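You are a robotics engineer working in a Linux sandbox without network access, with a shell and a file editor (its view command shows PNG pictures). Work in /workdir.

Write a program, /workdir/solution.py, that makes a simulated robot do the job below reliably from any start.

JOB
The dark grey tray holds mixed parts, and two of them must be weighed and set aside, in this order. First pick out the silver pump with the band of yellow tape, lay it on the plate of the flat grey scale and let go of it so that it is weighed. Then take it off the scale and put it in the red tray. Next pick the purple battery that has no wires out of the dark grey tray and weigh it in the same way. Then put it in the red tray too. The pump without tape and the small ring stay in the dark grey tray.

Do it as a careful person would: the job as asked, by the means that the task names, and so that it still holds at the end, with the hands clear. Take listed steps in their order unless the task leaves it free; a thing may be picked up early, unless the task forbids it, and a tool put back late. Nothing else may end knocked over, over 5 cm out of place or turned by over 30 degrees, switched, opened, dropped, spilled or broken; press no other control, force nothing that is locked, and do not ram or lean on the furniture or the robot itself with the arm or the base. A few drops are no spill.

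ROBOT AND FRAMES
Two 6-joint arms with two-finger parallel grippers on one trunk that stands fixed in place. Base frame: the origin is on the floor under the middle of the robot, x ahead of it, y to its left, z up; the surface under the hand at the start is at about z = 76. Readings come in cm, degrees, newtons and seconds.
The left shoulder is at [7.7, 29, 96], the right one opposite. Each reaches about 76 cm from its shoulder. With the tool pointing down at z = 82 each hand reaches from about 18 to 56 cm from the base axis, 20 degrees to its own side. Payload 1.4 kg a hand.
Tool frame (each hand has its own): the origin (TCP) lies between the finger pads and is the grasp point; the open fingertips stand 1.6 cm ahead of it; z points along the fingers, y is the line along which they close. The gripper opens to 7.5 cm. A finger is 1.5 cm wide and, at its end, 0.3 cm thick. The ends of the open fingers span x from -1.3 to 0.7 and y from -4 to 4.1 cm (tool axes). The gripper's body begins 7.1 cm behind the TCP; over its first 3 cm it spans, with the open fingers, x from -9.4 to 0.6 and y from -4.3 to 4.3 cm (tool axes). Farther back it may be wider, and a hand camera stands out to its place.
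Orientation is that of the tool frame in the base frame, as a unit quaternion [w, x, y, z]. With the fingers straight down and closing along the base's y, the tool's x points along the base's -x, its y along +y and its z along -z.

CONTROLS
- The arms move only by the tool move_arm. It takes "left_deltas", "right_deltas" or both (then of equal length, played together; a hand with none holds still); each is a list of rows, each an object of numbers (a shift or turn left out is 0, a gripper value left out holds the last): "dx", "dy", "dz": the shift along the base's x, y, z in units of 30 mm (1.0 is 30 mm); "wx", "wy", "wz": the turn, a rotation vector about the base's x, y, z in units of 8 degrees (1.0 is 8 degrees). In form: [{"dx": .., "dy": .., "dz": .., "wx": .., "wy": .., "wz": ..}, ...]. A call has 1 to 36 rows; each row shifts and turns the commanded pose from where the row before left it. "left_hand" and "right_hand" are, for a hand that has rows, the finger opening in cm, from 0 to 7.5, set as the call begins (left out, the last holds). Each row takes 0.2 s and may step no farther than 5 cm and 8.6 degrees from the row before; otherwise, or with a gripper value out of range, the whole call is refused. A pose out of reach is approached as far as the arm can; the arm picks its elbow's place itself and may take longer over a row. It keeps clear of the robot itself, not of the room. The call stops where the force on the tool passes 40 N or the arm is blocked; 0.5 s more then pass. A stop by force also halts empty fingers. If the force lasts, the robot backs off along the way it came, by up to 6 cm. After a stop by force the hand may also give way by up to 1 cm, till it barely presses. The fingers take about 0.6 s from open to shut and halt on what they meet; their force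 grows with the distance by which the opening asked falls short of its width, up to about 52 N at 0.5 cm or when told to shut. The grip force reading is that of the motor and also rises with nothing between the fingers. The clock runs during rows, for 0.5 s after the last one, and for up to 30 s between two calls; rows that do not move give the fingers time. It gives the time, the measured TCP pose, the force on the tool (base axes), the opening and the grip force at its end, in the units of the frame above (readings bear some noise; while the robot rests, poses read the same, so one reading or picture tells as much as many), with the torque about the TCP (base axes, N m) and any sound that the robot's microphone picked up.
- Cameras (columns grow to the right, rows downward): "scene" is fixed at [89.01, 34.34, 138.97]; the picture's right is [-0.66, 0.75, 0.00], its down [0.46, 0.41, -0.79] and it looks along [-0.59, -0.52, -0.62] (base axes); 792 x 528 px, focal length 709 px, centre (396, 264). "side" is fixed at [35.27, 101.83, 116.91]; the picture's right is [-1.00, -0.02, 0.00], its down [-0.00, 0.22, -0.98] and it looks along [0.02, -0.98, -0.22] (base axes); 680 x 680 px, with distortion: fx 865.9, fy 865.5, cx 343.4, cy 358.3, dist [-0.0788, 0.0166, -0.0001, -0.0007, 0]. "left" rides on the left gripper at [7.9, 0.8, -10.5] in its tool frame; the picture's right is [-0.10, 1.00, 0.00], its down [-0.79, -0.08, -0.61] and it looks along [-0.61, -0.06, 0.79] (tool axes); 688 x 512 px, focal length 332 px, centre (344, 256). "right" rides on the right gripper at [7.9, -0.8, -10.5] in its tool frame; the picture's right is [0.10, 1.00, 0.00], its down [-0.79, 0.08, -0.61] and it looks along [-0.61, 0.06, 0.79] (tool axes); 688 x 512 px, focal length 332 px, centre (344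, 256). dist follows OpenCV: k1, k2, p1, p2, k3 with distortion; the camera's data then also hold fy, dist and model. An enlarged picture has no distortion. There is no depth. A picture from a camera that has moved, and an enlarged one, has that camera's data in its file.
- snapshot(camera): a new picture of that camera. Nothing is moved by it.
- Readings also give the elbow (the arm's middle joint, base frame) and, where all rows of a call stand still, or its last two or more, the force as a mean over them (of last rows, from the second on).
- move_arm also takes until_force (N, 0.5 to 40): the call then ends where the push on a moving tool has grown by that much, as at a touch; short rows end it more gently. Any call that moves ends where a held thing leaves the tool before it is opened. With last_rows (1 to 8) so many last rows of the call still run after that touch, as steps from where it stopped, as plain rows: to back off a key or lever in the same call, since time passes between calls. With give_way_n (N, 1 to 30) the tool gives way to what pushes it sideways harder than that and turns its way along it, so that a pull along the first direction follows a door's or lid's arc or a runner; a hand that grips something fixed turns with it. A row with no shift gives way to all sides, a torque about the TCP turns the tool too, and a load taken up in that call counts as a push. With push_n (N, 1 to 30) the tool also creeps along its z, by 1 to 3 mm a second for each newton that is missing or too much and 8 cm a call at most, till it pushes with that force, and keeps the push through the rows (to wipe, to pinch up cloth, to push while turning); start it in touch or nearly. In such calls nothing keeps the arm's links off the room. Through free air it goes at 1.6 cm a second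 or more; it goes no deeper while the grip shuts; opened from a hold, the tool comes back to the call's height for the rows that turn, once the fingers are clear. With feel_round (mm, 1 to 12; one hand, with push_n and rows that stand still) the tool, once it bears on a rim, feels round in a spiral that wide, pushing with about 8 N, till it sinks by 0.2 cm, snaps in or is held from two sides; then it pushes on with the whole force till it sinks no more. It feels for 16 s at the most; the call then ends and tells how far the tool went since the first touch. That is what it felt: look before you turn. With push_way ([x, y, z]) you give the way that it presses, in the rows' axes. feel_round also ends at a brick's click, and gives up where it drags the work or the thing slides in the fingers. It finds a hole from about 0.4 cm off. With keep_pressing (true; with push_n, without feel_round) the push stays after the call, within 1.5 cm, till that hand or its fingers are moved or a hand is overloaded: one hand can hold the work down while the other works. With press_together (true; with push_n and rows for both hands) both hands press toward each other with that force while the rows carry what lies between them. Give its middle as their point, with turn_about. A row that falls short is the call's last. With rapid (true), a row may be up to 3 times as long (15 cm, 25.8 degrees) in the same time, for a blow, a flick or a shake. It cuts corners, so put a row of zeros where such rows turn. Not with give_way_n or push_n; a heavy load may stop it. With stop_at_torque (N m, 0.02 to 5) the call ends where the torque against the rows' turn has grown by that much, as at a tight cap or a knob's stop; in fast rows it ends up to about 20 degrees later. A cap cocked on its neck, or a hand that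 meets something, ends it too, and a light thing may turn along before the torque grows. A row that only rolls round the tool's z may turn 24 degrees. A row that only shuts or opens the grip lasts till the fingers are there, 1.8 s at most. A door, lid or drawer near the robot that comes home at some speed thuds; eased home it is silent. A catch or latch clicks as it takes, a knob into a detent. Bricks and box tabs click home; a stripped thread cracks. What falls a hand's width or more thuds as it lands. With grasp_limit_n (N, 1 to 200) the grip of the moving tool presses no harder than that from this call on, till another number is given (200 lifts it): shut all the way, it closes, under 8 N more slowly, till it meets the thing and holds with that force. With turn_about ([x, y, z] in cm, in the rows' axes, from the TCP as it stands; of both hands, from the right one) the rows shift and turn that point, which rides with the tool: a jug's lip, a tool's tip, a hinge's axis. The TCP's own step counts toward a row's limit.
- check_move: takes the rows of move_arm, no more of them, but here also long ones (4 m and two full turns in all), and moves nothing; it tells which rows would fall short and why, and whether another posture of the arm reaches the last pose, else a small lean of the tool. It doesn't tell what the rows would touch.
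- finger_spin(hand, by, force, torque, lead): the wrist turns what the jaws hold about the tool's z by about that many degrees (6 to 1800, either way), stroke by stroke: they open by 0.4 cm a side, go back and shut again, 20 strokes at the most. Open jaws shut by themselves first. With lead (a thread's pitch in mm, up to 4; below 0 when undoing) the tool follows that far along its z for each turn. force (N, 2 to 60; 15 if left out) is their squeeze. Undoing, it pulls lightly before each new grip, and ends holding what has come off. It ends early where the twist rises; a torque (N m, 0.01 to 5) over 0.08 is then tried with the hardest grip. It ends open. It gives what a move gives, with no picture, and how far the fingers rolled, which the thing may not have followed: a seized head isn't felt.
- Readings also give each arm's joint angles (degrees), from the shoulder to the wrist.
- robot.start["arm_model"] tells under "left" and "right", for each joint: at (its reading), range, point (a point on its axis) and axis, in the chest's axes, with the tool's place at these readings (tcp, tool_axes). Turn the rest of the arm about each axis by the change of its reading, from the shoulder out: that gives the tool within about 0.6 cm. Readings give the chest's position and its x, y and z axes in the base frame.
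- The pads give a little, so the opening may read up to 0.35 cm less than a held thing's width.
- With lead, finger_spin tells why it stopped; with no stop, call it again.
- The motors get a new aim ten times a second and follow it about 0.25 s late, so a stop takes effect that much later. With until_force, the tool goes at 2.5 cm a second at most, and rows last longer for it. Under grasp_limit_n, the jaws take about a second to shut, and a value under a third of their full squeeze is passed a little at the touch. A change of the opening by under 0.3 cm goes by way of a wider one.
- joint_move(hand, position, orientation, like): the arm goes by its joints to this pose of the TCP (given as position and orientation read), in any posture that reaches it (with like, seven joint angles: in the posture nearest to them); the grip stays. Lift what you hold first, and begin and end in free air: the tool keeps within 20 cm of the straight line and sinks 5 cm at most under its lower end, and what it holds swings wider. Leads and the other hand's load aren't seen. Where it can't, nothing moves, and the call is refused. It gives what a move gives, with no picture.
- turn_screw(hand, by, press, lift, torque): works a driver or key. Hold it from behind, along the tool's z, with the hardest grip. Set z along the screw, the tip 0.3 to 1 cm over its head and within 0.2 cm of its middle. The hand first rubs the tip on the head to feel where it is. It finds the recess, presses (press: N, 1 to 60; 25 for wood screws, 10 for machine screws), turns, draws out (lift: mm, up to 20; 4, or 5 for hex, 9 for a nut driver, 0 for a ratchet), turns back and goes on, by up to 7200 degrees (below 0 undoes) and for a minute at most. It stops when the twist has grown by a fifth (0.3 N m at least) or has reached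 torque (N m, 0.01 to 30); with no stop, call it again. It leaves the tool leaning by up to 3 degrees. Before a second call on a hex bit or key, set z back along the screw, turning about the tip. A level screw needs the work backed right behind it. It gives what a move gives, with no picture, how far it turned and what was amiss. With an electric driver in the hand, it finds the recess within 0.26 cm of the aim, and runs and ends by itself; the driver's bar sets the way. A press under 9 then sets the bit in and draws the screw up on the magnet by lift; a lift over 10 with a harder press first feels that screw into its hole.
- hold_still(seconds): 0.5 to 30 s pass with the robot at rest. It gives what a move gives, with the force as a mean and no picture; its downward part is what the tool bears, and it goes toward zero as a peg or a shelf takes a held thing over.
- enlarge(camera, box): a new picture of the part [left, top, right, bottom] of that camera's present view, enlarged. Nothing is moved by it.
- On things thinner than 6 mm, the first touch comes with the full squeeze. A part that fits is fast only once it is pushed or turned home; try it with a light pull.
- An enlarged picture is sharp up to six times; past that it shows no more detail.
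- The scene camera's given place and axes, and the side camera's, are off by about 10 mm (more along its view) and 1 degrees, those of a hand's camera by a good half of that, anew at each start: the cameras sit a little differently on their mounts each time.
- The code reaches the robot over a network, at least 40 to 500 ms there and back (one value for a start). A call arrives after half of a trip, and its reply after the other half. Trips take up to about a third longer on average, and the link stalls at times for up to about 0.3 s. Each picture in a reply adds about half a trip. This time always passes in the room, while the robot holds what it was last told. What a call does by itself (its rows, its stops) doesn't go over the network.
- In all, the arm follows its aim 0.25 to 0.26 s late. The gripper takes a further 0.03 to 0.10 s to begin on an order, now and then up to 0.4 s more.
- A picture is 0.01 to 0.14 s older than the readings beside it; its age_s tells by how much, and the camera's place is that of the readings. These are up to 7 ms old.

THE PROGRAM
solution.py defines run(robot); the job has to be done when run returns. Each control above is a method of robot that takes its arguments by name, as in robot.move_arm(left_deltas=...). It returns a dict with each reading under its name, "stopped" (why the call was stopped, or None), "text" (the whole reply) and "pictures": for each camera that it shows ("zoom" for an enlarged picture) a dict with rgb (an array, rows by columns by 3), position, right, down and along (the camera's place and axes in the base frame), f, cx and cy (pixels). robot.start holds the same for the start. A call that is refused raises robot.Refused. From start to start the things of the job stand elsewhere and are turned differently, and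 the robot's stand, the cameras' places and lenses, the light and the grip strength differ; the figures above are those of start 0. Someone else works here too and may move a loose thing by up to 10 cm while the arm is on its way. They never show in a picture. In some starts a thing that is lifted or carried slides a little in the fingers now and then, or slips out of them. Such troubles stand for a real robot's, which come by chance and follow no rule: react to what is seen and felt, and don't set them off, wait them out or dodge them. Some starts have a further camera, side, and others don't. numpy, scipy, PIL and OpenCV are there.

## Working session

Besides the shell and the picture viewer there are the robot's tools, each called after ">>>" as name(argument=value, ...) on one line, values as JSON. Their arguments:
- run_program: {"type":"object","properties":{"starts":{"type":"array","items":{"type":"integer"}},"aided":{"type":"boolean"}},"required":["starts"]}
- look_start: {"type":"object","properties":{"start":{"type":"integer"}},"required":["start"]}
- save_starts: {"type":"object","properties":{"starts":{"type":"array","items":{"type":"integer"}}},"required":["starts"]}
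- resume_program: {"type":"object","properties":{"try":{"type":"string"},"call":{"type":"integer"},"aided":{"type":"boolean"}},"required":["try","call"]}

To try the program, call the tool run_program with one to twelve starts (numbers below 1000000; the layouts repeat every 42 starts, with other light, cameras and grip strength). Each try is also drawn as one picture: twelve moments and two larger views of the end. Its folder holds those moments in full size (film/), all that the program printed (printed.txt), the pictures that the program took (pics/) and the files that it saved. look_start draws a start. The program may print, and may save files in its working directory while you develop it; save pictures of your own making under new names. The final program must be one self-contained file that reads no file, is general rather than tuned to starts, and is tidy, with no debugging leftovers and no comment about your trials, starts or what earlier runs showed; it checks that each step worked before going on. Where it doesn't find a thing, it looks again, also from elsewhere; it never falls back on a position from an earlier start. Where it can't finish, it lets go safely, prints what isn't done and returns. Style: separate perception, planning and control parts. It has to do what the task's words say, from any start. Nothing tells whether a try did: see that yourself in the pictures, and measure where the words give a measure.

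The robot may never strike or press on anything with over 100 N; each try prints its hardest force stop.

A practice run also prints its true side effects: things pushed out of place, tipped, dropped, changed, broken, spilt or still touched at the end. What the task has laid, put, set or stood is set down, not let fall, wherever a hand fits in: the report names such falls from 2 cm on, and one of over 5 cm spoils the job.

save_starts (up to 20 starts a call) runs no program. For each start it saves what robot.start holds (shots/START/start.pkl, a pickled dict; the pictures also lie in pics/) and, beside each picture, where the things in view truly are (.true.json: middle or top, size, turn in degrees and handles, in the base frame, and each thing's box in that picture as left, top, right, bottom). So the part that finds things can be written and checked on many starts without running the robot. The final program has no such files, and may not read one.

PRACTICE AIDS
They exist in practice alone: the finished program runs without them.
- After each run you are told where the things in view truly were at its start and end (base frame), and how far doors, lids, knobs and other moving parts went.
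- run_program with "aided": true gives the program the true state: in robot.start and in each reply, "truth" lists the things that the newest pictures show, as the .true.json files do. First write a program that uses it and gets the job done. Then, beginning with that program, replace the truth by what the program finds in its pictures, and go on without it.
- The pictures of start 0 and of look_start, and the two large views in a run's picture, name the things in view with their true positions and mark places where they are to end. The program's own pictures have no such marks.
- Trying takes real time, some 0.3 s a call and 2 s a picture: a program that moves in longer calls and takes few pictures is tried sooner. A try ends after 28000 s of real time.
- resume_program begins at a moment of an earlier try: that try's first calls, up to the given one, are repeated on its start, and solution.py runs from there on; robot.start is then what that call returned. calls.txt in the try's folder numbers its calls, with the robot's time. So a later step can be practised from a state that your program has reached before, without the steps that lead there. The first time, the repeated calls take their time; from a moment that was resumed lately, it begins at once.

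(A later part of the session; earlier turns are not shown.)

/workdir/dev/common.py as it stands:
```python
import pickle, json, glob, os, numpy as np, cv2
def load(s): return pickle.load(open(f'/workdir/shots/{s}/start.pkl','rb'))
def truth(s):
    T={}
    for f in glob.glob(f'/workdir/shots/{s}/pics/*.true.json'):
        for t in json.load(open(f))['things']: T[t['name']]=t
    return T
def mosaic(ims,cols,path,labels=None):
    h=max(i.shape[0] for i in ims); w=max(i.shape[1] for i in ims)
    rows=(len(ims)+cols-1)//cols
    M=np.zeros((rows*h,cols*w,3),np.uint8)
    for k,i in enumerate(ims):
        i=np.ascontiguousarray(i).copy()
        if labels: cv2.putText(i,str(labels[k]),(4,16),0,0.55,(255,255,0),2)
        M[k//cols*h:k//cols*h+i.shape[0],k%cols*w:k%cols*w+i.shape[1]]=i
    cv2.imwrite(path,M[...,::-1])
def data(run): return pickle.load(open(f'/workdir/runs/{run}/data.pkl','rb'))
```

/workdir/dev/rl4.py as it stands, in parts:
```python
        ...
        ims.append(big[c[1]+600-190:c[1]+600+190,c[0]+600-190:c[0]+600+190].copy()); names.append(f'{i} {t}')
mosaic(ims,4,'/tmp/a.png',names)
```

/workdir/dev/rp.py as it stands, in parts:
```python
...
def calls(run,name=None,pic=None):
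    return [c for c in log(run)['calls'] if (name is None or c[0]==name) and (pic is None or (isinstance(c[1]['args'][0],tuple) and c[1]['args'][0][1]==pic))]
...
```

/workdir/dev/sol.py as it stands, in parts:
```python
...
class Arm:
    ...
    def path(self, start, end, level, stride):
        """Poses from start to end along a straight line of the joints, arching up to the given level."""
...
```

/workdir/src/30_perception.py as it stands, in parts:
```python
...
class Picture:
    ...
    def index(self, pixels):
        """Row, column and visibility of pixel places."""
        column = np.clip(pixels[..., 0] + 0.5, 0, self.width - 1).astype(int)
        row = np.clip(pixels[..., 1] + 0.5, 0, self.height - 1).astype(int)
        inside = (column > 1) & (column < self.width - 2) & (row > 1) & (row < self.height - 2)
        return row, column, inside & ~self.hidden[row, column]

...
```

>>> run_program(starts=[30,31,32,33,34,35,36,37,38,39,40,41])

```text
start 30: the program ran to its end; ended at 431 s after 254 calls; force stops 0; side effects: none; picture: runs/034_start30/film.png
truly, at the start (base frame, cm): yellow-taped pump middle [50.0, 14.5, 77.5], turned -4.0 degrees; bench scale pan top [59.8, 0.0, 77.8], turned -90.0 degrees; reject tray middle [55.6, -24.6, 78.0], turned 83.0 degrees; bare battery cell middle [55.4, 16.9, 77.0], turned -89.0 degrees; bench scale tare button middle [49.4, -5.5, 77.9], slid to -0.0 (shut 0.0, open 0.2); bench scale middle [58.0, 0.0, 76.9], turned -90.0 degrees; bare pump middle [49.4, 19.6, 77.5], turned 0.0 degrees; tester vent valve middle [62.6, 51.3, 80.9], turned to 0.0 degrees (shut 0.0, open 90.0); tester run button middle [62.6, 56.7, 80.2], slid to -0.0 (shut 0.0, open 0.3); pump tray middle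 [50.0, 17.0, 78.0], turned -90.0 degrees; charger power switch middle [62.6, 30.0, 80.5], turned to 0.0 degrees (shut 0.0, open 90.0); spare bottle collar middle [55.6, 21.1, 77.1], turned -90.0 degrees
truly, at the end (base frame, cm): yellow-taped pump middle [55.9, -25.9, 77.5], turned -7.0 degrees; bench scale pan top [59.8, 0.0, 77.8], turned -90.0 degrees; reject tray middle [55.6, -24.6, 78.0], turned 83.0 degrees; bare battery cell middle [53.4, -21.8, 77.0], turned 173.0 degrees; bare pump middle [49.4, 19.6, 77.5], turned 0.0 degrees; pump tray middle [50.0, 17.0, 78.0], turned -90.0 degrees; spare bottle collar middle [55.6, 21.1, 77.1], turned -90.0 degrees; tester vent valve middle [62.6, 51.3, 80.9], turned to 0.0 degrees (shut 0.0, open 90.0); charger power switch middle [62.6, 30.0, 80.5], turned to 0.0 degrees (shut 0.0, open 90.0)
truly, parts that move: bench scale tare button slides from 0 (shut) to 2 (open) mm: -0 at the start, -0 to -0 on the way, -0 at the end; tester vent valve turns from 0 (shut) to 90 (open) degrees: 0 at the start, 0 to 0 on the way, 0 at the end; tester run button slides from 0 (shut) to 3 (open) mm: -0 at the start, -0 to -0 on the way, -0 at the end; charger power switch turns from 0 (shut) to 90 (open) degrees: 0 at the start, 0 to 0 on the way, 0 at the end; counter zero button slides from 0 (shut) to 3 (open) mm: -0 at the start, -0 to -0 on the way, -0 at the end; red stop button slides from 0 (shut) to 3 (open) mm: -0 at the start, -0 to -0 on the way, -0 at the end; charger contact slide slides from 0 (shut) to 16 (open) mm: 16 at the start, 16 to 16 on the way, 16 at the end; green start button slides from 0 (shut) to 3 (open) mm: -0 at the start, -0 to -0 on the way, -0 at the end
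Trying anew with the taped pump: it is not where it was

start 31: the program ran to its end; ended at 464 s after 246 calls; force stops 0; side effects: none; picture: runs/034_start31/film.png
truly, at the start (base frame, cm): yellow-taped pump middle [45.0, 9.5, 77.5], turned -4.0 degrees; bench scale pan top [54.8, -5.0, 77.8], turned -90.0 degrees; reject tray middle [40.8, -34.0, 78.0], turned -37.0 degrees; bare battery cell middle [50.4, 11.9, 77.0], turned -89.0 degrees; bench scale tare button middle [44.4, -10.5, 77.9], slid to -0.0 (shut 0.0, open 0.2); tester vent valve middle [57.6, 46.3, 80.9], turned to 0.0 degrees (shut 0.0, open 90.0); bench scale middle [53.0, -5.0, 76.9], turned -90.0 degrees; tester run button middle [57.6, 51.7, 80.2], slid to -0.0 (shut 0.0, open 0.3); bare pump middle [44.4, 14.6, 77.5], turned 0.0 degrees; charger power switch middle [57.6, 25.0, 80.5], turned to 0.0 degrees (shut 0.0, open 90.0); pump tray middle [45.0, 12.0, 78.0], turned -90.0 degrees; charger contact slide middle [64.0, 33.6, 81.4], slid to 1.6 (shut 0.0, open 1.6); spare bottle collar middle [50.6, 16.1, 77.1], turned -90.0 degrees
truly, at the end (base frame, cm): yellow-taped pump middle [40.4, -32.9, 77.5], turned 53.0 degrees; bench scale pan top [54.8, -5.0, 77.8], turned -90.0 degrees; reject tray middle [40.8, -34.0, 78.0], turned -37.0 degrees; bare battery cell middle [41.4, -37.5, 77.0], turned -128.0 degrees; tester vent valve middle [57.6, 46.3, 80.9], turned to 0.0 degrees (shut 0.0, open 90.0); bare pump middle [44.4, 14.6, 77.5], turned 0.0 degrees; tester run button middle [57.6, 51.7, 80.2], slid to -0.0 (shut 0.0, open 0.3); charger power switch middle [57.6, 25.0, 80.5], turned to 0.0 degrees (shut 0.0, open 90.0); pump tray middle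 [45.0, 12.0, 78.0], turned -90.0 degrees; spare bottle collar middle [50.6, 16.1, 77.1], turned -90.0 degrees; bench scale tare button middle [44.4, -10.5, 77.9], slid to -0.0 (shut 0.0, open 0.2); charger contact slide middle [64.0, 33.6, 81.4], slid to 1.6 (shut 0.0, open 1.6)
truly, parts that move: bench scale tare button slides from 0 (shut) to 2 (open) mm: -0 at the start, -0 to -0 on the way, -0 at the end; tester vent valve turns from 0 (shut) to 90 (open) degrees: 0 at the start, 0 to 0 on the way, 0 at the end; tester run button slides from 0 (shut) to 3 (open) mm: -0 at the start, -0 to -0 on the way, -0 at the end; charger power switch turns from 0 (shut) to 90 (open) degrees: 0 at the start, 0 to 0 on the way, 0 at the end; charger contact slide slides from 0 (shut) to 16 (open) mm: 16 at the start, 16 to 16 on the way, 16 at the end

start 32: the program ran to its end; ended at 483 s after 289 calls; force stops 0; side effects: none; picture: runs/034_start32/film.png
truly, at the start (base frame, cm): yellow-taped pump middle [55.0, 19.5, 77.5], turned -4.0 degrees; bench scale pan top [64.8, 5.0, 77.8], turned -90.0 degrees; reject tray middle [49.2, -23.0, 78.0], turned -132.0 degrees; bare battery cell middle [60.4, 21.9, 77.0], turned -89.0 degrees; bench scale tare button middle [54.4, -0.5, 77.9], slid to -0.0 (shut 0.0, open 0.2); bare pump middle [54.4, 24.6, 77.5], turned 0.0 degrees; bench scale middle [63.0, 5.0, 76.9], turned -90.0 degrees
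truly, at the end (base frame, cm): yellow-taped pump middle [50.2, -22.0, 77.5], turned -38.0 degrees; bench scale pan top [64.8, 5.0, 77.8], turned -90.0 degrees; reject tray middle [49.0, -22.8, 78.0], turned -132.0 degrees; bare battery cell middle [46.0, -22.3, 77.0], turned -23.0 degrees; bare pump middle [54.4, 24.6, 77.5], turned 0.0 degrees; pump tray middle [55.0, 22.0, 78.0], turned -90.0 degrees; spare bottle collar middle [60.6, 26.1, 77.1], turned -90.0 degrees; charger power switch middle [67.6, 35.0, 80.5], turned to 0.0 degrees (shut 0.0, open 90.0)
truly, parts that move: bench scale tare button slides from 0 (shut) to 2 (open) mm: -0 at the start, -0 to -0 on the way, -0 at the end; charger power switch turns from 0 (shut) to 90 (open) degrees: 0 at the start, 0 to 0 on the way, 0 at the end; charger contact slide slides from 0 (shut) to 16 (open) mm: 16 at the start, 16 to 16 on the way, 16 at the end
Trying anew with the bare battery: the arm fell short
Trying anew with the bare battery: it is not where it was
Trying anew with the bare battery: it is not where it was

start 33: the program ran to its end; ended at 380 s after 247 calls; force stops 0; side effects: none; picture: runs/034_start33/film.png
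truly, at the start (base frame, cm): yellow-taped pump middle [50.0, 14.5, 77.5], turned -4.0 degrees; bench scale pan top [59.8, 0.0, 77.8], turned -90.0 degrees; reject tray middle [36.3, -17.0, 78.0], turned -134.0 degrees; bare battery cell middle [55.4, 16.9, 77.0], turned -89.0 degrees; bench scale tare button middle [49.4, -5.5, 77.9], slid to -0.0 (shut 0.0, open 0.2); bare pump middle [49.4, 19.6, 77.5], turned 0.0 degrees; pump tray middle [50.0, 17.0, 78.0], turned -90.0 degrees; spare bottle collar middle [55.6, 21.1, 77.1], turned -90.0 degrees; bench scale middle [58.0, 0.0, 76.9], turned -90.0 degrees; charger power switch middle [62.6, 30.0, 80.5], turned to 0.0 degrees (shut 0.0, open 90.0)
truly, at the end (base frame, cm): yellow-taped pump middle [34.2, -20.2, 77.5], turned -45.0 degrees; bench scale pan top [59.8, 0.0, 77.8], turned -90.0 degrees; reject tray middle [36.3, -17.0, 78.0], turned -134.0 degrees; bare battery cell middle [39.0, -16.2, 77.0], turned -44.0 degrees; bare pump middle [49.4, 19.6, 77.5], turned 0.0 degrees; pump tray middle [50.0, 17.0, 78.0], turned -90.0 degrees; spare bottle collar middle [55.6, 21.1, 77.1], turned -90.0 degrees; tester vent valve middle [62.6, 51.3, 80.9], turned to 0.0 degrees (shut 0.0, open 90.0); charger power switch middle [62.6, 30.0, 80.5], turned to 0.0 degrees (shut 0.0, open 90.0)
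truly, parts that move: bench scale tare button slides from 0 (shut) to 2 (open) mm: -0 at the start, -0 to -0 on the way, -0 at the end; charger power switch turns from 0 (shut) to 90 (open) degrees: 0 at the start, 0 to 0 on the way, 0 at the end; tester vent valve turns from 0 (shut) to 90 (open) degrees: 0 at the start, 0 to 0 on the way, 0 at the end; tester run button slides from 0 (shut) to 3 (open) mm: -0 at the start, -0 to -0 on the way, -0 at the end; charger contact slide slides from 0 (shut) to 16 (open) mm: 16 at the start, 16 to 16 on the way, 16 at the end

start 34: the program ran to its end; ended at 425 s after 285 calls; force stops 0; side effects: none; picture: runs/034_start34/film.png
truly, at the start (base frame, cm): yellow-taped pump middle [45.0, 9.5, 77.5], turned -4.0 degrees; bench scale pan top [54.8, -5.0, 77.8], turned -90.0 degrees; reject tray middle [40.8, -28.6, 78.0], turned 162.0 degrees; bare battery cell middle [50.4, 11.9, 77.0], turned -89.0 degrees; bare pump middle [44.4, 14.6, 77.5], turned 0.0 degrees; pump tray middle [45.0, 12.0, 78.0], turned -90.0 degrees; bench scale tare button middle [44.4, -10.5, 77.9], slid to -0.0 (shut 0.0, open 0.2); spare bottle collar middle [50.6, 16.1, 77.1], turned -90.0 degrees; charger power switch middle [57.6, 25.0, 80.5], turned to 0.0 degrees (shut 0.0, open 90.0); bench scale middle [53.0, -5.0, 76.9], turned -90.0 degrees; charger contact slide middle [64.0, 33.6, 81.4], slid to 1.6 (shut 0.0, open 1.6)
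truly, at the end (base frame, cm): yellow-taped pump middle [38.5, -27.4, 77.5], turned 72.0 degrees; bench scale pan top [54.8, -5.0, 77.8], turned -90.0 degrees; reject tray middle [40.8, -28.6, 78.0], turned 162.0 degrees; bare battery cell middle [42.6, -31.8, 77.0], turned -123.0 degrees; bare pump middle [44.4, 14.6, 77.5], turned 0.0 degrees; charger power switch middle [57.6, 25.0, 80.5], turned to 0.0 degrees (shut 0.0, open 90.0); pump tray middle [45.0, 12.0, 78.0], turned -90.0 degrees; spare bottle collar middle [50.6, 16.1, 77.1], turned -90.0 degrees; bench scale tare button middle [44.4, -10.5, 77.9], slid to -0.0 (shut 0.0, open 0.2); charger contact slide middle [64.0, 33.6, 81.4], slid to 1.6 (shut 0.0, open 1.6)
truly, parts that move: bench scale tare button slides from 0 (shut) to 2 (open) mm: -0 at the start, -0 to -0 on the way, -0 at the end; charger power switch turns from 0 (shut) to 90 (open) degrees: 0 at the start, 0 to 0 on the way, 0 at the end; charger contact slide slides from 0 (shut) to 16 (open) mm: 16 at the start, 16 to 16 on the way, 16 at the end; tester vent valve turns from 0 (shut) to 90 (open) degrees: 0 at the start, 0 to 0 on the way, 0 at the end; tester run button slides from 0 (shut) to 3 (open) mm: -0 at the start, -0 to -0 on the way, -0 at the end; red stop button slides from 0 (shut) to 3 (open) mm: -0 at the start, -0 to -0 on the way, -0 at the end; counter zero button slides from 0 (shut) to 3 (open) mm: -0 at the start, -0 to -0 on the way, -0 at the end; green start button slides from 0 (shut) to 3 (open) mm: -0 at the start, -0 to -0 on the way, -0 at the end
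Trying anew with the taped pump: stopped in row 10 (right hand): the held thing left the tool; the commanded pose is now the measured one

start 35: the program ran to its end; ended at 410 s after 244 calls; force stops 0; side effects: none; picture: runs/034_start35/film.png
truly, at the start (base frame, cm): yellow-taped pump middle [50.0, 9.5, 77.5], turned -4.0 degrees; bench scale pan top [59.8, -5.0, 77.8], turned -90.0 degrees; reject tray middle [50.2, -27.6, 78.0], turned -33.0 degrees; bare battery cell middle [55.4, 11.9, 77.0], turned -89.0 degrees; bench scale tare button middle [49.4, -10.5, 77.9], slid to -0.0 (shut 0.0, open 0.2); bench scale middle [58.0, -5.0, 76.9], turned -90.0 degrees; tester vent valve middle [62.6, 46.3, 80.9], turned to 0.0 degrees (shut 0.0, open 90.0); tester run button middle [62.6, 51.7, 80.2], slid to -0.0 (shut 0.0, open 0.3); pump tray middle [50.0, 12.0, 78.0], turned -90.0 degrees; bare pump middle [49.4, 14.6, 77.5], turned 0.0 degrees; charger power switch middle [62.6, 25.0, 80.5], turned to 0.0 degrees (shut 0.0, open 90.0)
truly, at the end (base frame, cm): yellow-taped pump middle [50.1, -26.9, 77.5], turned 54.0 degrees; bench scale pan top [59.8, -5.0, 77.8], turned -90.0 degrees; reject tray middle [50.2, -27.6, 78.0], turned -33.0 degrees; bare battery cell middle [51.1, -31.2, 77.0], turned -123.0 degrees; bare pump middle [49.4, 14.6, 77.5], turned 0.0 degrees; tester vent valve middle [62.6, 46.3, 80.9], turned to 0.0 degrees (shut 0.0, open 90.0); tester run button middle [62.6, 51.7, 80.2], slid to -0.0 (shut 0.0, open 0.3); pump tray middle [50.0, 12.0, 78.0], turned -90.0 degrees; charger power switch middle [62.6, 25.0, 80.5], turned to 0.0 degrees (shut 0.0, open 90.0); bench scale tare button middle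 [49.4, -10.5, 77.9], slid to -0.0 (shut 0.0, open 0.2); spare bottle collar middle [55.6, 16.1, 77.1], turned -90.0 degrees
truly, parts that move: bench scale tare button slides from 0 (shut) to 2 (open) mm: -0 at the start, -0 to -0 on the way, -0 at the end; tester vent valve turns from 0 (shut) to 90 (open) degrees: 0 at the start, 0 to 0 on the way, 0 at the end; tester run button slides from 0 (shut) to 3 (open) mm: -0 at the start, -0 to -0 on the way, -0 at the end; charger power switch turns from 0 (shut) to 90 (open) degrees: 0 at the start, 0 to 0 on the way, 0 at the end; charger contact slide slides from 0 (shut) to 16 (open) mm: 16 at the start, 16 to 16 on the way, 16 at the end; red stop button slides from 0 (shut) to 3 (open) mm: -0 at the start, -0 to -0 on the way, -0 at the end

start 36: the program ran to its end; ended at 394 s after 240 calls; force stops 0; side effects: none; picture: runs/034_start36/film.png
truly, at the start (base frame, cm): yellow-taped pump middle [45.0, 9.5, 77.5], turned -4.0 degrees; bench scale pan top [54.8, -5.0, 77.8], turned -90.0 degrees; reject tray middle [54.1, -29.5, 78.0], turned 10.0 degrees; bare battery cell middle [50.4, 11.9, 77.0], turned -89.0 degrees; bare pump middle [44.4, 14.6, 77.5], turned 0.0 degrees; pump tray middle [45.0, 12.0, 78.0], turned -90.0 degrees; bench scale tare button middle [44.4, -10.5, 77.9], slid to -0.0 (shut 0.0, open 0.2); spare bottle collar middle [50.6, 16.1, 77.1], turned -90.0 degrees; charger power switch middle [57.6, 25.0, 80.5], turned to 0.0 degrees (shut 0.0, open 90.0); bench scale middle [53.0, -5.0, 76.9], turned -90.0 degrees; charger contact slide middle [64.0, 33.6, 81.4], slid to 1.6 (shut 0.0, open 1.6); black cell lead middle [69.2, 5.6, 76.3]
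truly, at the end (base frame, cm): yellow-taped pump middle [52.8, -30.2, 77.5], turned -81.0 degrees; bench scale pan top [54.8, -5.0, 77.8], turned -90.0 degrees; reject tray middle [54.1, -29.5, 78.0], turned 10.0 degrees; bare battery cell middle [56.9, -31.5, 77.0], turned 100.0 degrees; tester vent valve middle [57.6, 46.3, 80.9], turned to 0.0 degrees (shut 0.0, open 90.0); bare pump middle [44.4, 14.6, 77.5], turned 0.0 degrees; tester run button middle [57.6, 51.7, 80.2], slid to -0.0 (shut 0.0, open 0.3); charger power switch middle [57.6, 25.0, 80.5], turned to 0.0 degrees (shut 0.0, open 90.0); pump tray middle [45.0, 12.0, 78.0], turned -90.0 degrees; spare bottle collar middle [50.6, 16.1, 77.1], turned -90.0 degrees; bench scale tare button middle [44.4, -10.5, 77.9], slid to -0.0 (shut 0.0, open 0.2); charger contact slide middle [64.0, 33.6, 81.4], slid to 1.6 (shut 0.0, open 1.6)
truly, parts that move: bench scale tare button slides from 0 (shut) to 2 (open) mm: -0 at the start, -0 to -0 on the way, -0 at the end; charger power switch turns from 0 (shut) to 90 (open) degrees: 0 at the start, 0 to 0 on the way, 0 at the end; charger contact slide slides from 0 (shut) to 16 (open) mm: 16 at the start, 16 to 16 on the way, 16 at the end; tester vent valve turns from 0 (shut) to 90 (open) degrees: 0 at the start, 0 to 0 on the way, 0 at the end; tester run button slides from 0 (shut) to 3 (open) mm: -0 at the start, -0 to -0 on the way, -0 at the end; red stop button slides from 0 (shut) to 3 (open) mm: -0 at the start, -0 to -0 on the way, -0 at the end; counter zero button slides from 0 (shut) to 3 (open) mm: -0 at the start, -0 to -0 on the way, -0 at the end; green start button slides from 0 (shut) to 3 (open) mm: -0 at the start, -0 to -0 on the way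, -0 at the end

start 37: the program ran to its end; ended at 411 s after 252 calls; force stops 0; side effects: none; picture: runs/034_start37/film.png
truly, at the start (base frame, cm): yellow-taped pump middle [45.0, 9.5, 77.5], turned -4.0 degrees; bench scale pan top [54.8, -5.0, 77.8], turned -90.0 degrees; reject tray middle [44.2, -36.7, 78.0], turned -93.0 degrees; bare battery cell middle [50.4, 11.9, 77.0], turned -89.0 degrees; bench scale tare button middle [44.4, -10.5, 77.9], slid to -0.0 (shut 0.0, open 0.2); tester vent valve middle [57.6, 46.3, 80.9], turned to 0.0 degrees (shut 0.0, open 90.0); bench scale middle [53.0, -5.0, 76.9], turned -90.0 degrees; tester run button middle [57.6, 51.7, 80.2], slid to -0.0 (shut 0.0, open 0.3); bare pump middle [44.4, 14.6, 77.5], turned 0.0 degrees; charger power switch middle [57.6, 25.0, 80.5], turned to 0.0 degrees (shut 0.0, open 90.0); pump tray middle [45.0, 12.0, 78.0], turned -90.0 degrees; charger contact slide middle [64.0, 33.6, 81.4], slid to 1.6 (shut 0.0, open 1.6); spare bottle collar middle [50.6, 16.1, 77.1], turned -90.0 degrees; tester clamp slide middle [65.2, 61.4, 81.9], slid to 2.0 (shut 0.0, open 2.0)
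truly, at the end (base frame, cm): yellow-taped pump middle [44.4, -38.0, 77.5], turned 176.0 degrees; bench scale pan top [54.8, -5.0, 77.8], turned -90.0 degrees; reject tray middle [44.2, -36.7, 78.0], turned -93.0 degrees; bare battery cell middle [47.3, -34.5, 77.0], turned 176.0 degrees; tester vent valve middle [57.6, 46.3, 80.9], turned to 0.0 degrees (shut 0.0, open 90.0); tester run button middle [57.6, 51.7, 80.2], slid to -0.0 (shut 0.0, open 0.3); bare pump middle [44.4, 14.6, 77.5], turned 0.0 degrees; charger power switch middle [57.6, 25.0, 80.5], turned to 0.0 degrees (shut 0.0, open 90.0); pump tray middle [45.0, 12.0, 78.0], turned -90.0 degrees; spare bottle collar middle [50.6, 16.1, 77.1], turned -90.0 degrees; bench scale tare button middle [44.4, -10.5, 77.9], slid to -0.0 (shut 0.0, open 0.2); charger contact slide middle [64.0, 33.6, 81.4], slid to 1.6 (shut 0.0, open 1.6)
truly, parts that move: bench scale tare button slides from 0 (shut) to 2 (open) mm: -0 at the start, -0 to -0 on the way, -0 at the end; tester vent valve turns from 0 (shut) to 90 (open) degrees: 0 at the start, 0 to 0 on the way, 0 at the end; tester run button slides from 0 (shut) to 3 (open) mm: -0 at the start, -0 to -0 on the way, -0 at the end; charger power switch turns from 0 (shut) to 90 (open) degrees: 0 at the start, 0 to 0 on the way, 0 at the end; charger contact slide slides from 0 (shut) to 16 (open) mm: 16 at the start, 16 to 16 on the way, 16 at the end; tester clamp slide slides from 0 (shut) to 20 (open) mm: 20 at the start, 20 to 20 on the way, 20 at the end

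start 38: the program ran to its end; ended at 397 s after 241 calls; force stops 0; side effects: none; picture: runs/034_start38/film.png
truly, at the start (base frame, cm): yellow-taped pump middle [28.6, 35.0, 77.5], turned 41.0 degrees; bench scale pan top [45.8, 31.7, 77.8], turned -45.0 degrees; reject tray middle [40.0, 2.8, 78.0], turned 169.0 degrees; bare battery cell middle [30.8, 40.5, 77.0], turned -44.0 degrees; bare pump middle [24.6, 38.2, 77.5], turned 45.0 degrees; pump tray middle [26.9, 36.8, 78.0], turned -45.0 degrees; spare bottle collar middle [27.9, 43.6, 77.1], turned -45.0 degrees; charger power switch middle [26.6, 54.9, 80.5], turned to 0.0 degrees (shut 0.0, open 90.0); bench scale middle [44.5, 30.4, 76.9], turned -45.0 degrees; bench scale tare button middle [42.4, 20.4, 77.9], slid to -0.0 (shut 0.0, open 0.2); charger contact slide middle [25.0, 65.5, 81.4], slid to 1.6 (shut 0.0, open 1.6); black cell lead middle [48.5, 49.4, 76.3]; red cell lead middle [46.9, 52.9, 76.4]; laid-out set's battery cell middle [51.9, 46.9, 76.7], turned 135.0 degrees; laid-out set's switch panel middle [44.9, 59.0, 76.4], turned 45.0 degrees; laid-out set's pump middle [53.7, 50.9, 77.2], turned -45.0 degrees
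truly, at the end (base frame, cm): yellow-taped pump middle [41.4, 2.6, 77.5], turned 63.0 degrees; bench scale pan top [45.8, 31.7, 77.8], turned -45.0 degrees; reject tray middle [40.0, 2.8, 78.0], turned 169.0 degrees; bare battery cell middle [37.9, 5.4, 77.0], turned -101.0 degrees; spare bottle collar middle [27.9, 43.6, 77.1], turned -45.0 degrees; bare pump middle [24.6, 38.2, 77.5], turned 45.0 degrees; pump tray middle [26.9, 36.8, 78.0], turned -45.0 degrees; charger power switch middle [26.6, 54.9, 80.5], turned to 0.0 degrees (shut 0.0, open 90.0); charger contact slide middle [25.0, 65.5, 81.4], slid to 1.6 (shut 0.0, open 1.6); bench scale middle [44.5, 30.4, 76.9], turned -45.0 degrees; red cell lead middle [46.9, 52.9, 76.4]; black cell lead middle [48.5, 49.4, 76.3]; black motor lead middle [47.4, 55.7, 76.9]; laid-out set's switch panel middle [44.9, 59.0, 76.4], turned 45.0 degrees; bench scale tare button middle [42.4, 20.4, 77.9], slid to -0.0 (shut 0.0, open 0.2); laid-out set's battery cell middle [51.9, 46.9, 76.7], turned 135.0 degrees
truly, parts that move: charger power switch turns from 0 (shut) to 90 (open) degrees: 0 at the start, 0 to 0 on the way, 0 at the end; bench scale tare button slides from 0 (shut) to 2 (open) mm: -0 at the start, -0 to -0 on the way, -0 at the end; charger contact slide slides from 0 (shut) to 16 (open) mm: 16 at the start, 16 to 16 on the way, 16 at the end; tester vent valve turns from 0 (shut) to 90 (open) degrees: 0 at the start, 0 to 0 on the way, 0 at the end

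start 39: the program ran to its end; ended at 424 s after 264 calls; force stops 0; side effects: none; picture: runs/034_start39/film.png
truly, at the start (base frame, cm): yellow-taped pump middle [45.0, 4.5, 77.5], turned -4.0 degrees; bench scale pan top [54.8, -10.0, 77.8], turned -90.0 degrees; reject tray middle [47.0, -36.4, 78.0], turned 172.0 degrees; bare battery cell middle [50.4, 6.9, 77.0], turned -89.0 degrees; bench scale tare button middle [44.4, -15.5, 77.9], slid to -0.0 (shut 0.0, open 0.2); bench scale middle [53.0, -10.0, 76.9], turned -90.0 degrees; tester vent valve middle [57.6, 41.3, 80.9], turned to 0.0 degrees (shut 0.0, open 90.0); tester run button middle [57.6, 46.7, 80.2], slid to -0.0 (shut 0.0, open 0.3); pump tray middle [45.0, 7.0, 78.0], turned -90.0 degrees; bare pump middle [44.4, 9.6, 77.5], turned 0.0 degrees; charger power switch middle [57.6, 20.0, 80.5], turned to 0.0 degrees (shut 0.0, open 90.0); charger contact slide middle [64.0, 28.6, 81.4], slid to 1.6 (shut 0.0, open 1.6); laid-out set's intake weight middle [69.9, -20.8, 76.7], turned 90.0 degrees; tester clamp slide middle [65.2, 56.4, 81.9], slid to 2.0 (shut 0.0, open 2.0); intake tube middle [70.7, -15.7, 76.8]; spare bottle collar middle [50.6, 11.1, 77.1], turned -90.0 degrees
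truly, at the end (base frame, cm): yellow-taped pump middle [48.6, -36.4, 77.5], turned 67.0 degrees; bench scale pan top [54.8, -10.0, 77.8], turned -90.0 degrees; reject tray middle [47.0, -36.4, 78.0], turned 172.0 degrees; bare battery cell middle [44.9, -35.0, 77.0], turned -114.0 degrees; tester vent valve middle [57.6, 41.3, 80.9], turned to 0.0 degrees (shut 0.0, open 90.0); tester run button middle [57.6, 46.7, 80.2], slid to -0.0 (shut 0.0, open 0.3); bench scale tare button middle [44.4, -15.5, 77.9], slid to -0.0 (shut 0.0, open 0.2); charger power switch middle [57.6, 20.0, 80.5], turned to 0.0 degrees (shut 0.0, open 90.0); bare pump middle [44.4, 9.6, 77.5], turned 0.0 degrees; charger contact slide middle [64.0, 28.6, 81.4], slid to 1.6 (shut 0.0, open 1.6); spare bottle collar middle [50.6, 11.1, 77.1], turned -90.0 degrees; pump tray middle [45.0, 7.0, 78.0], turned -90.0 degrees; bench scale middle [53.0, -10.0, 76.9], turned -90.0 degrees
truly, parts that move: bench scale tare button slides from 0 (shut) to 2 (open) mm: -0 at the start, -0 to -0 on the way, -0 at the end; tester vent valve turns from 0 (shut) to 90 (open) degrees: 0 at the start, 0 to 0 on the way, 0 at the end; tester run button slides from 0 (shut) to 3 (open) mm: -0 at the start, -0 to -0 on the way, -0 at the end; charger power switch turns from 0 (shut) to 90 (open) degrees: 0 at the start, 0 to 0 on the way, 0 at the end; charger contact slide slides from 0 (shut) to 16 (open) mm: 16 at the start, 16 to 16 on the way, 16 at the end; tester clamp slide slides from 0 (shut) to 20 (open) mm: 20 at the start, 20 to 20 on the way, 20 at the end; counter zero button slides from 0 (shut) to 3 (open) mm: -0 at the start, -0 to -0 on the way, -0 at the end; red stop button slides from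 0 (shut) to 3 (open) mm: -0 at the start, -0 to -0 on the way, -0 at the end

start 40: the program ran to its end; ended at 389 s after 254 calls; force stops 0; side effects: none; picture: runs/034_start40/film.png
truly, at the start (base frame, cm): yellow-taped pump middle [45.0, 9.5, 77.5], turned -4.0 degrees; bench scale pan top [54.8, -5.0, 77.8], turned -90.0 degrees; reject tray middle [48.1, -30.4, 78.0], turned 47.0 degrees; bare battery cell middle [50.4, 11.9, 77.0], turned -89.0 degrees; bench scale tare button middle [44.4, -10.5, 77.9], slid to -0.0 (shut 0.0, open 0.2); bench scale middle [53.0, -5.0, 76.9], turned -90.0 degrees; tester vent valve middle [57.6, 46.3, 80.9], turned to 0.0 degrees (shut 0.0, open 90.0); tester run button middle [57.6, 51.7, 80.2], slid to -0.0 (shut 0.0, open 0.3); pump tray middle [45.0, 12.0, 78.0], turned -90.0 degrees; bare pump middle [44.4, 14.6, 77.5], turned 0.0 degrees; charger power switch middle [57.6, 25.0, 80.5], turned to 0.0 degrees (shut 0.0, open 90.0); charger contact slide middle [64.0, 33.6, 81.4], slid to 1.6 (shut 0.0, open 1.6); spare bottle collar middle [50.6, 16.1, 77.1], turned -90.0 degrees; tester clamp slide middle [65.2, 61.4, 81.9], slid to 2.0 (shut 0.0, open 2.0)
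truly, at the end (base frame, cm): yellow-taped pump middle [47.7, -31.4, 77.5], turned -43.0 degrees; bench scale pan top [54.8, -5.0, 77.8], turned -90.0 degrees; reject tray middle [48.1, -30.4, 78.0], turned 47.0 degrees; bare battery cell middle [48.0, -26.8, 77.0], turned 137.0 degrees; tester vent valve middle [57.6, 46.3, 80.9], turned to 0.0 degrees (shut 0.0, open 90.0); tester run button middle [57.6, 51.7, 80.2], slid to -0.0 (shut 0.0, open 0.3); bare pump middle [44.4, 14.6, 77.5], turned 0.0 degrees; charger power switch middle [57.6, 25.0, 80.5], turned to 0.0 degrees (shut 0.0, open 90.0); pump tray middle [45.0, 12.0, 78.0], turned -90.0 degrees; spare bottle collar middle [50.6, 16.1, 77.1], turned -90.0 degrees; bench scale tare button middle [44.4, -10.5, 77.9], slid to -0.0 (shut 0.0, open 0.2); charger contact slide middle [64.0, 33.6, 81.4], slid to 1.6 (shut 0.0, open 1.6)
truly, parts that move: bench scale tare button slides from 0 (shut) to 2 (open) mm: -0 at the start, -0 to -0 on the way, -0 at the end; tester vent valve turns from 0 (shut) to 90 (open) degrees: 0 at the start, 0 to 0 on the way, 0 at the end; tester run button slides from 0 (shut) to 3 (open) mm: -0 at the start, -0 to -0 on the way, -0 at the end; charger power switch turns from 0 (shut) to 90 (open) degrees: 0 at the start, 0 to 0 on the way, 0 at the end; charger contact slide slides from 0 (shut) to 16 (open) mm: 16 at the start, 16 to 16 on the way, 16 at the end; tester clamp slide slides from 0 (shut) to 20 (open) mm: 20 at the start, 20 to 20 on the way, 20 at the end; red stop button slides from 0 (shut) to 3 (open) mm: -0 at the start, -0 to -0 on the way, -0 at the end; counter zero button slides from 0 (shut) to 3 (open) mm: -0 at the start, -0 to -0 on the way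, -0 at the end

start 41: the program ran to its end; ended at 393 s after 249 calls; force stops 0; side effects: none; picture: runs/034_start41/film.png
truly, at the start (base frame, cm): yellow-taped pump middle [45.0, 4.5, 77.5], turned -4.0 degrees; bench scale pan top [54.8, -10.0, 77.8], turned -90.0 degrees; reject tray middle [37.7, -33.6, 78.0], turned 174.0 degrees; bare battery cell middle [50.4, 6.9, 77.0], turned -89.0 degrees; bench scale tare button middle [44.4, -15.5, 77.9], slid to -0.0 (shut 0.0, open 0.2); bench scale middle [53.0, -10.0, 76.9], turned -90.0 degrees; tester vent valve middle [57.6, 41.3, 80.9], turned to 0.0 degrees (shut 0.0, open 90.0); tester run button middle [57.6, 46.7, 80.2], slid to -0.0 (shut 0.0, open 0.3); pump tray middle [45.0, 7.0, 78.0], turned -90.0 degrees; bare pump middle [44.4, 9.6, 77.5], turned 0.0 degrees; charger power switch middle [57.6, 20.0, 80.5], turned to 0.0 degrees (shut 0.0, open 90.0); charger contact slide middle [64.0, 28.6, 81.4], slid to 1.6 (shut 0.0, open 1.6); spare bottle collar middle [50.6, 11.1, 77.1], turned -90.0 degrees; tester clamp slide middle [65.2, 56.4, 81.9], slid to 2.0 (shut 0.0, open 2.0)
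truly, at the end (base frame, cm): yellow-taped pump middle [39.5, -33.4, 77.5], turned 69.0 degrees; bench scale pan top [54.8, -10.0, 77.8], turned -90.0 degrees; reject tray middle [37.7, -33.6, 78.0], turned 174.0 degrees; bare battery cell middle [35.4, -32.1, 77.0], turned -111.0 degrees; tester vent valve middle [57.6, 41.3, 80.9], turned to 0.0 degrees (shut 0.0, open 90.0); tester run button middle [57.6, 46.7, 80.2], slid to -0.0 (shut 0.0, open 0.3); bench scale tare button middle [44.4, -15.5, 77.9], slid to -0.0 (shut 0.0, open 0.2); bare pump middle [44.4, 9.6, 77.5], turned 0.0 degrees; charger power switch middle [57.6, 20.0, 80.5], turned to 0.0 degrees (shut 0.0, open 90.0); charger contact slide middle [64.0, 28.6, 81.4], slid to 1.6 (shut 0.0, open 1.6); spare bottle collar middle [50.6, 11.1, 77.1], turned -90.0 degrees; pump tray middle [45.0, 7.0, 78.0], turned -90.0 degrees
truly, parts that move: bench scale tare button slides from 0 (shut) to 2 (open) mm: -0 at the start, -0 to -0 on the way, -0 at the end; tester vent valve turns from 0 (shut) to 90 (open) degrees: 0 at the start, 0 to 0 on the way, 0 at the end; tester run button slides from 0 (shut) to 3 (open) mm: -0 at the start, -0 to -0 on the way, -0 at the end; charger power switch turns from 0 (shut) to 90 (open) degrees: 0 at the start, 0 to 0 on the way, 0 at the end; charger contact slide slides from 0 (shut) to 16 (open) mm: 16 at the start, 16 to 16 on the way, 16 at the end; tester clamp slide slides from 0 (shut) to 20 (open) mm: 20 at the start, 20 to 20 on the way, 20 at the end
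```

View /workdir/runs/034_start32/film.png

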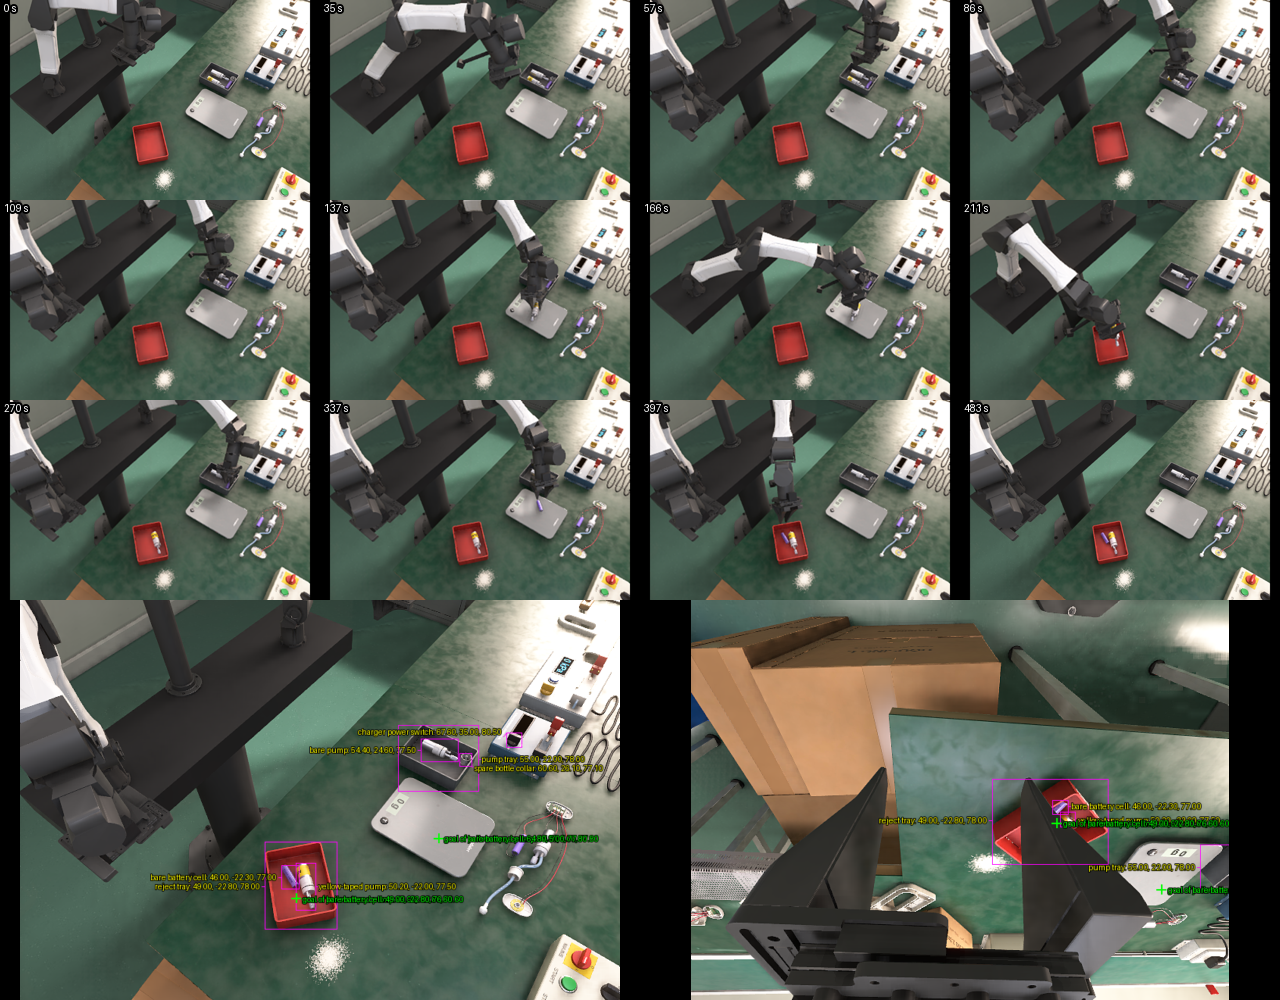

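```bash
cd /workdir/runs/034_start32; ls; ls pics | wc -l; ls pics | head -8; head -5 calls.txt | cut -c1-200; grep -n -i -E "reach|short" calls.txt | cut -c1-250 | head
```

```text
calls.txt
film
film.png
pics
printed.txt
solution.py
178
000_left.json
000_left.png
000_right.json
000_right.png
000_scene.json
000_scene.png
000_side.json
000_side.png
1 1.7 s move_arm
2 1.9 s snapshot
3 9.5 s move_arm
4 9.7 s snapshot
5 20.2 s move_arm
```

```bash
cd /workdir/runs/034_start32; ls pics | grep png | tr '\n' ' ' | cut -c1-900; echo; grep -n -A1 hold_still calls.txt | tr '\n' ' '; echo; grep -c -E "snapshot|enlarge" calls.txt; cat pics/005_*.json | cut -c1-400
```

```text
000_left.png 000_right.png 000_scene.png 000_side.png 002_left.png 005_right.png 008_right.png 010_right.png 013_right.png 015_right.png 018_right.png 020_right.png 023_right.png 027_left.png 030_left.png 032_left.png 035_left.png 036_zoom.png 038_left.png 039_zoom.png 042_left.png 045_left.png 047_left.png 050_left.png 059_left.png 080_left.png 083_left.png 084_left.png 086_left.png 087_left.png 101_left.png 103_left.png 106_left.png 110_right.png 112_right.png 114_right.png 120_right.png 146_right.png 149_right.png 150_right.png 152_right.png 153_right.png 155_right.png 156_right.png 168_right.png 170_right.png 173_left.png 176_left.png 178_left.png 180_left.png 182_left.png 184_left.png 192_left.png 209_left.png 211_left.png 213_left.png 215_left.png 216_left.png 229_left.png 231_left.png 233_left.png 236_left.png 238_left.png 240_left.png 244_left.png 263_left.png 265_left.png 267_le

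82:82 152.2 s hold_still 83-83 152.4 s snapshot -- 141:141 240.8 s hold_still 142-142 241.0 s snapshot -- 197:197 330.8 s hold_still 198-198 331.0 s snapshot -- 280:280 463.2 s hold_still 281-281 463.4 s snapshot -- 284:284 469.9 s hold_still 285-285 470.0 s snapshot 
85
{"position": [18.97, -41.93, 108.45], "right": [-0.0965, 0.9953, -0.0116], "down": [0.7914, 0.0838, 0.6055], "along": [0.6036, 0.0493, -0.7958], "f": 332.1, "cx": 344.0, "cy": 256.0, "age_s": 0.036}
```

```bash
cd /workdir/dev; cat > wg.py <<'E'
"""Mosaic of the pictures taken after each hands-off wait."""
from common import *; import sys,re
ims=[];lab=[];cols=5
for run in sys.argv[1:]:
    d=f'/workdir/runs/{run}'; calls=[l.split() for l in open(d+'/calls.txt')]
    pics=sorted(p for p in glob.glob(d+'/pics/*.png') if not os.path.basename(p).startswith('000'))
    shots=[k for k,c in enumerate(calls) if c[3] in('snapshot','enlarge')]
    assert len(shots)==len(pics),(run,len(shots),len(pics))
    got=[(pics[shots.index(k+1)],c[1]) for k,c in enumerate(calls) if c[3]=='hold_still']
    print(run,len(got),[t for _,t in got])
    for k in range(cols):
        if k<len(got):
            im=cv2.imread(got[k][0])[:400,60:628,::-1]; ims.append(cv2.resize(im,(369,260),interpolation=cv2.INTER_AREA)); lab.append(f'{run[9:]} t={got[k][1]}')
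        else: ims.append(np.zeros((260,369,3),np.uint8)); lab.append('')
mosaic(ims,cols,'/tmp/a.png',lab)
E
python3 wg.py 034_start3{0,1,2,3,4,5}; cp /tmp/a.png /tmp/w1.png; python3 wg.py 034_start3{6,7,8,9} 034_start4{0,1}; cp /tmp/a.png /tmp/w2.png
```

```text
034_start30 5 ['130.5', '228.7', '319.0', '410.0', '417.8']
034_start31 5 ['145.9', '245.8', '348.4', '443.5', '450.8']
034_start32 5 ['152.2', '240.8', '330.8', '463.2', '469.9']
034_start33 5 ['118.6', '195.8', '282.3', '361.6', '367.5']
034_start34 5 ['113.9', '253.4', '333.4', '407.0', '413.1']
034_start35 5 ['129.8', '217.5', '305.1', '390.2', '396.7']
034_start36 5 ['120.8', '207.6', '290.3', '374.2', '380.6']
034_start37 5 ['131.4', '212.6', '307.6', '391.8', '398.1']
034_start38 5 ['121.7', '210.2', '290.7', '380.7', '387.6']
034_start39 5 ['131.8', '220.4', '327.4', '405.0', '410.9']
034_start40 5 ['121.0', '198.9', '292.0', '370.3', '376.8']
034_start41 5 ['126.0', '202.6', '297.4', '373.8', '380.0']
```

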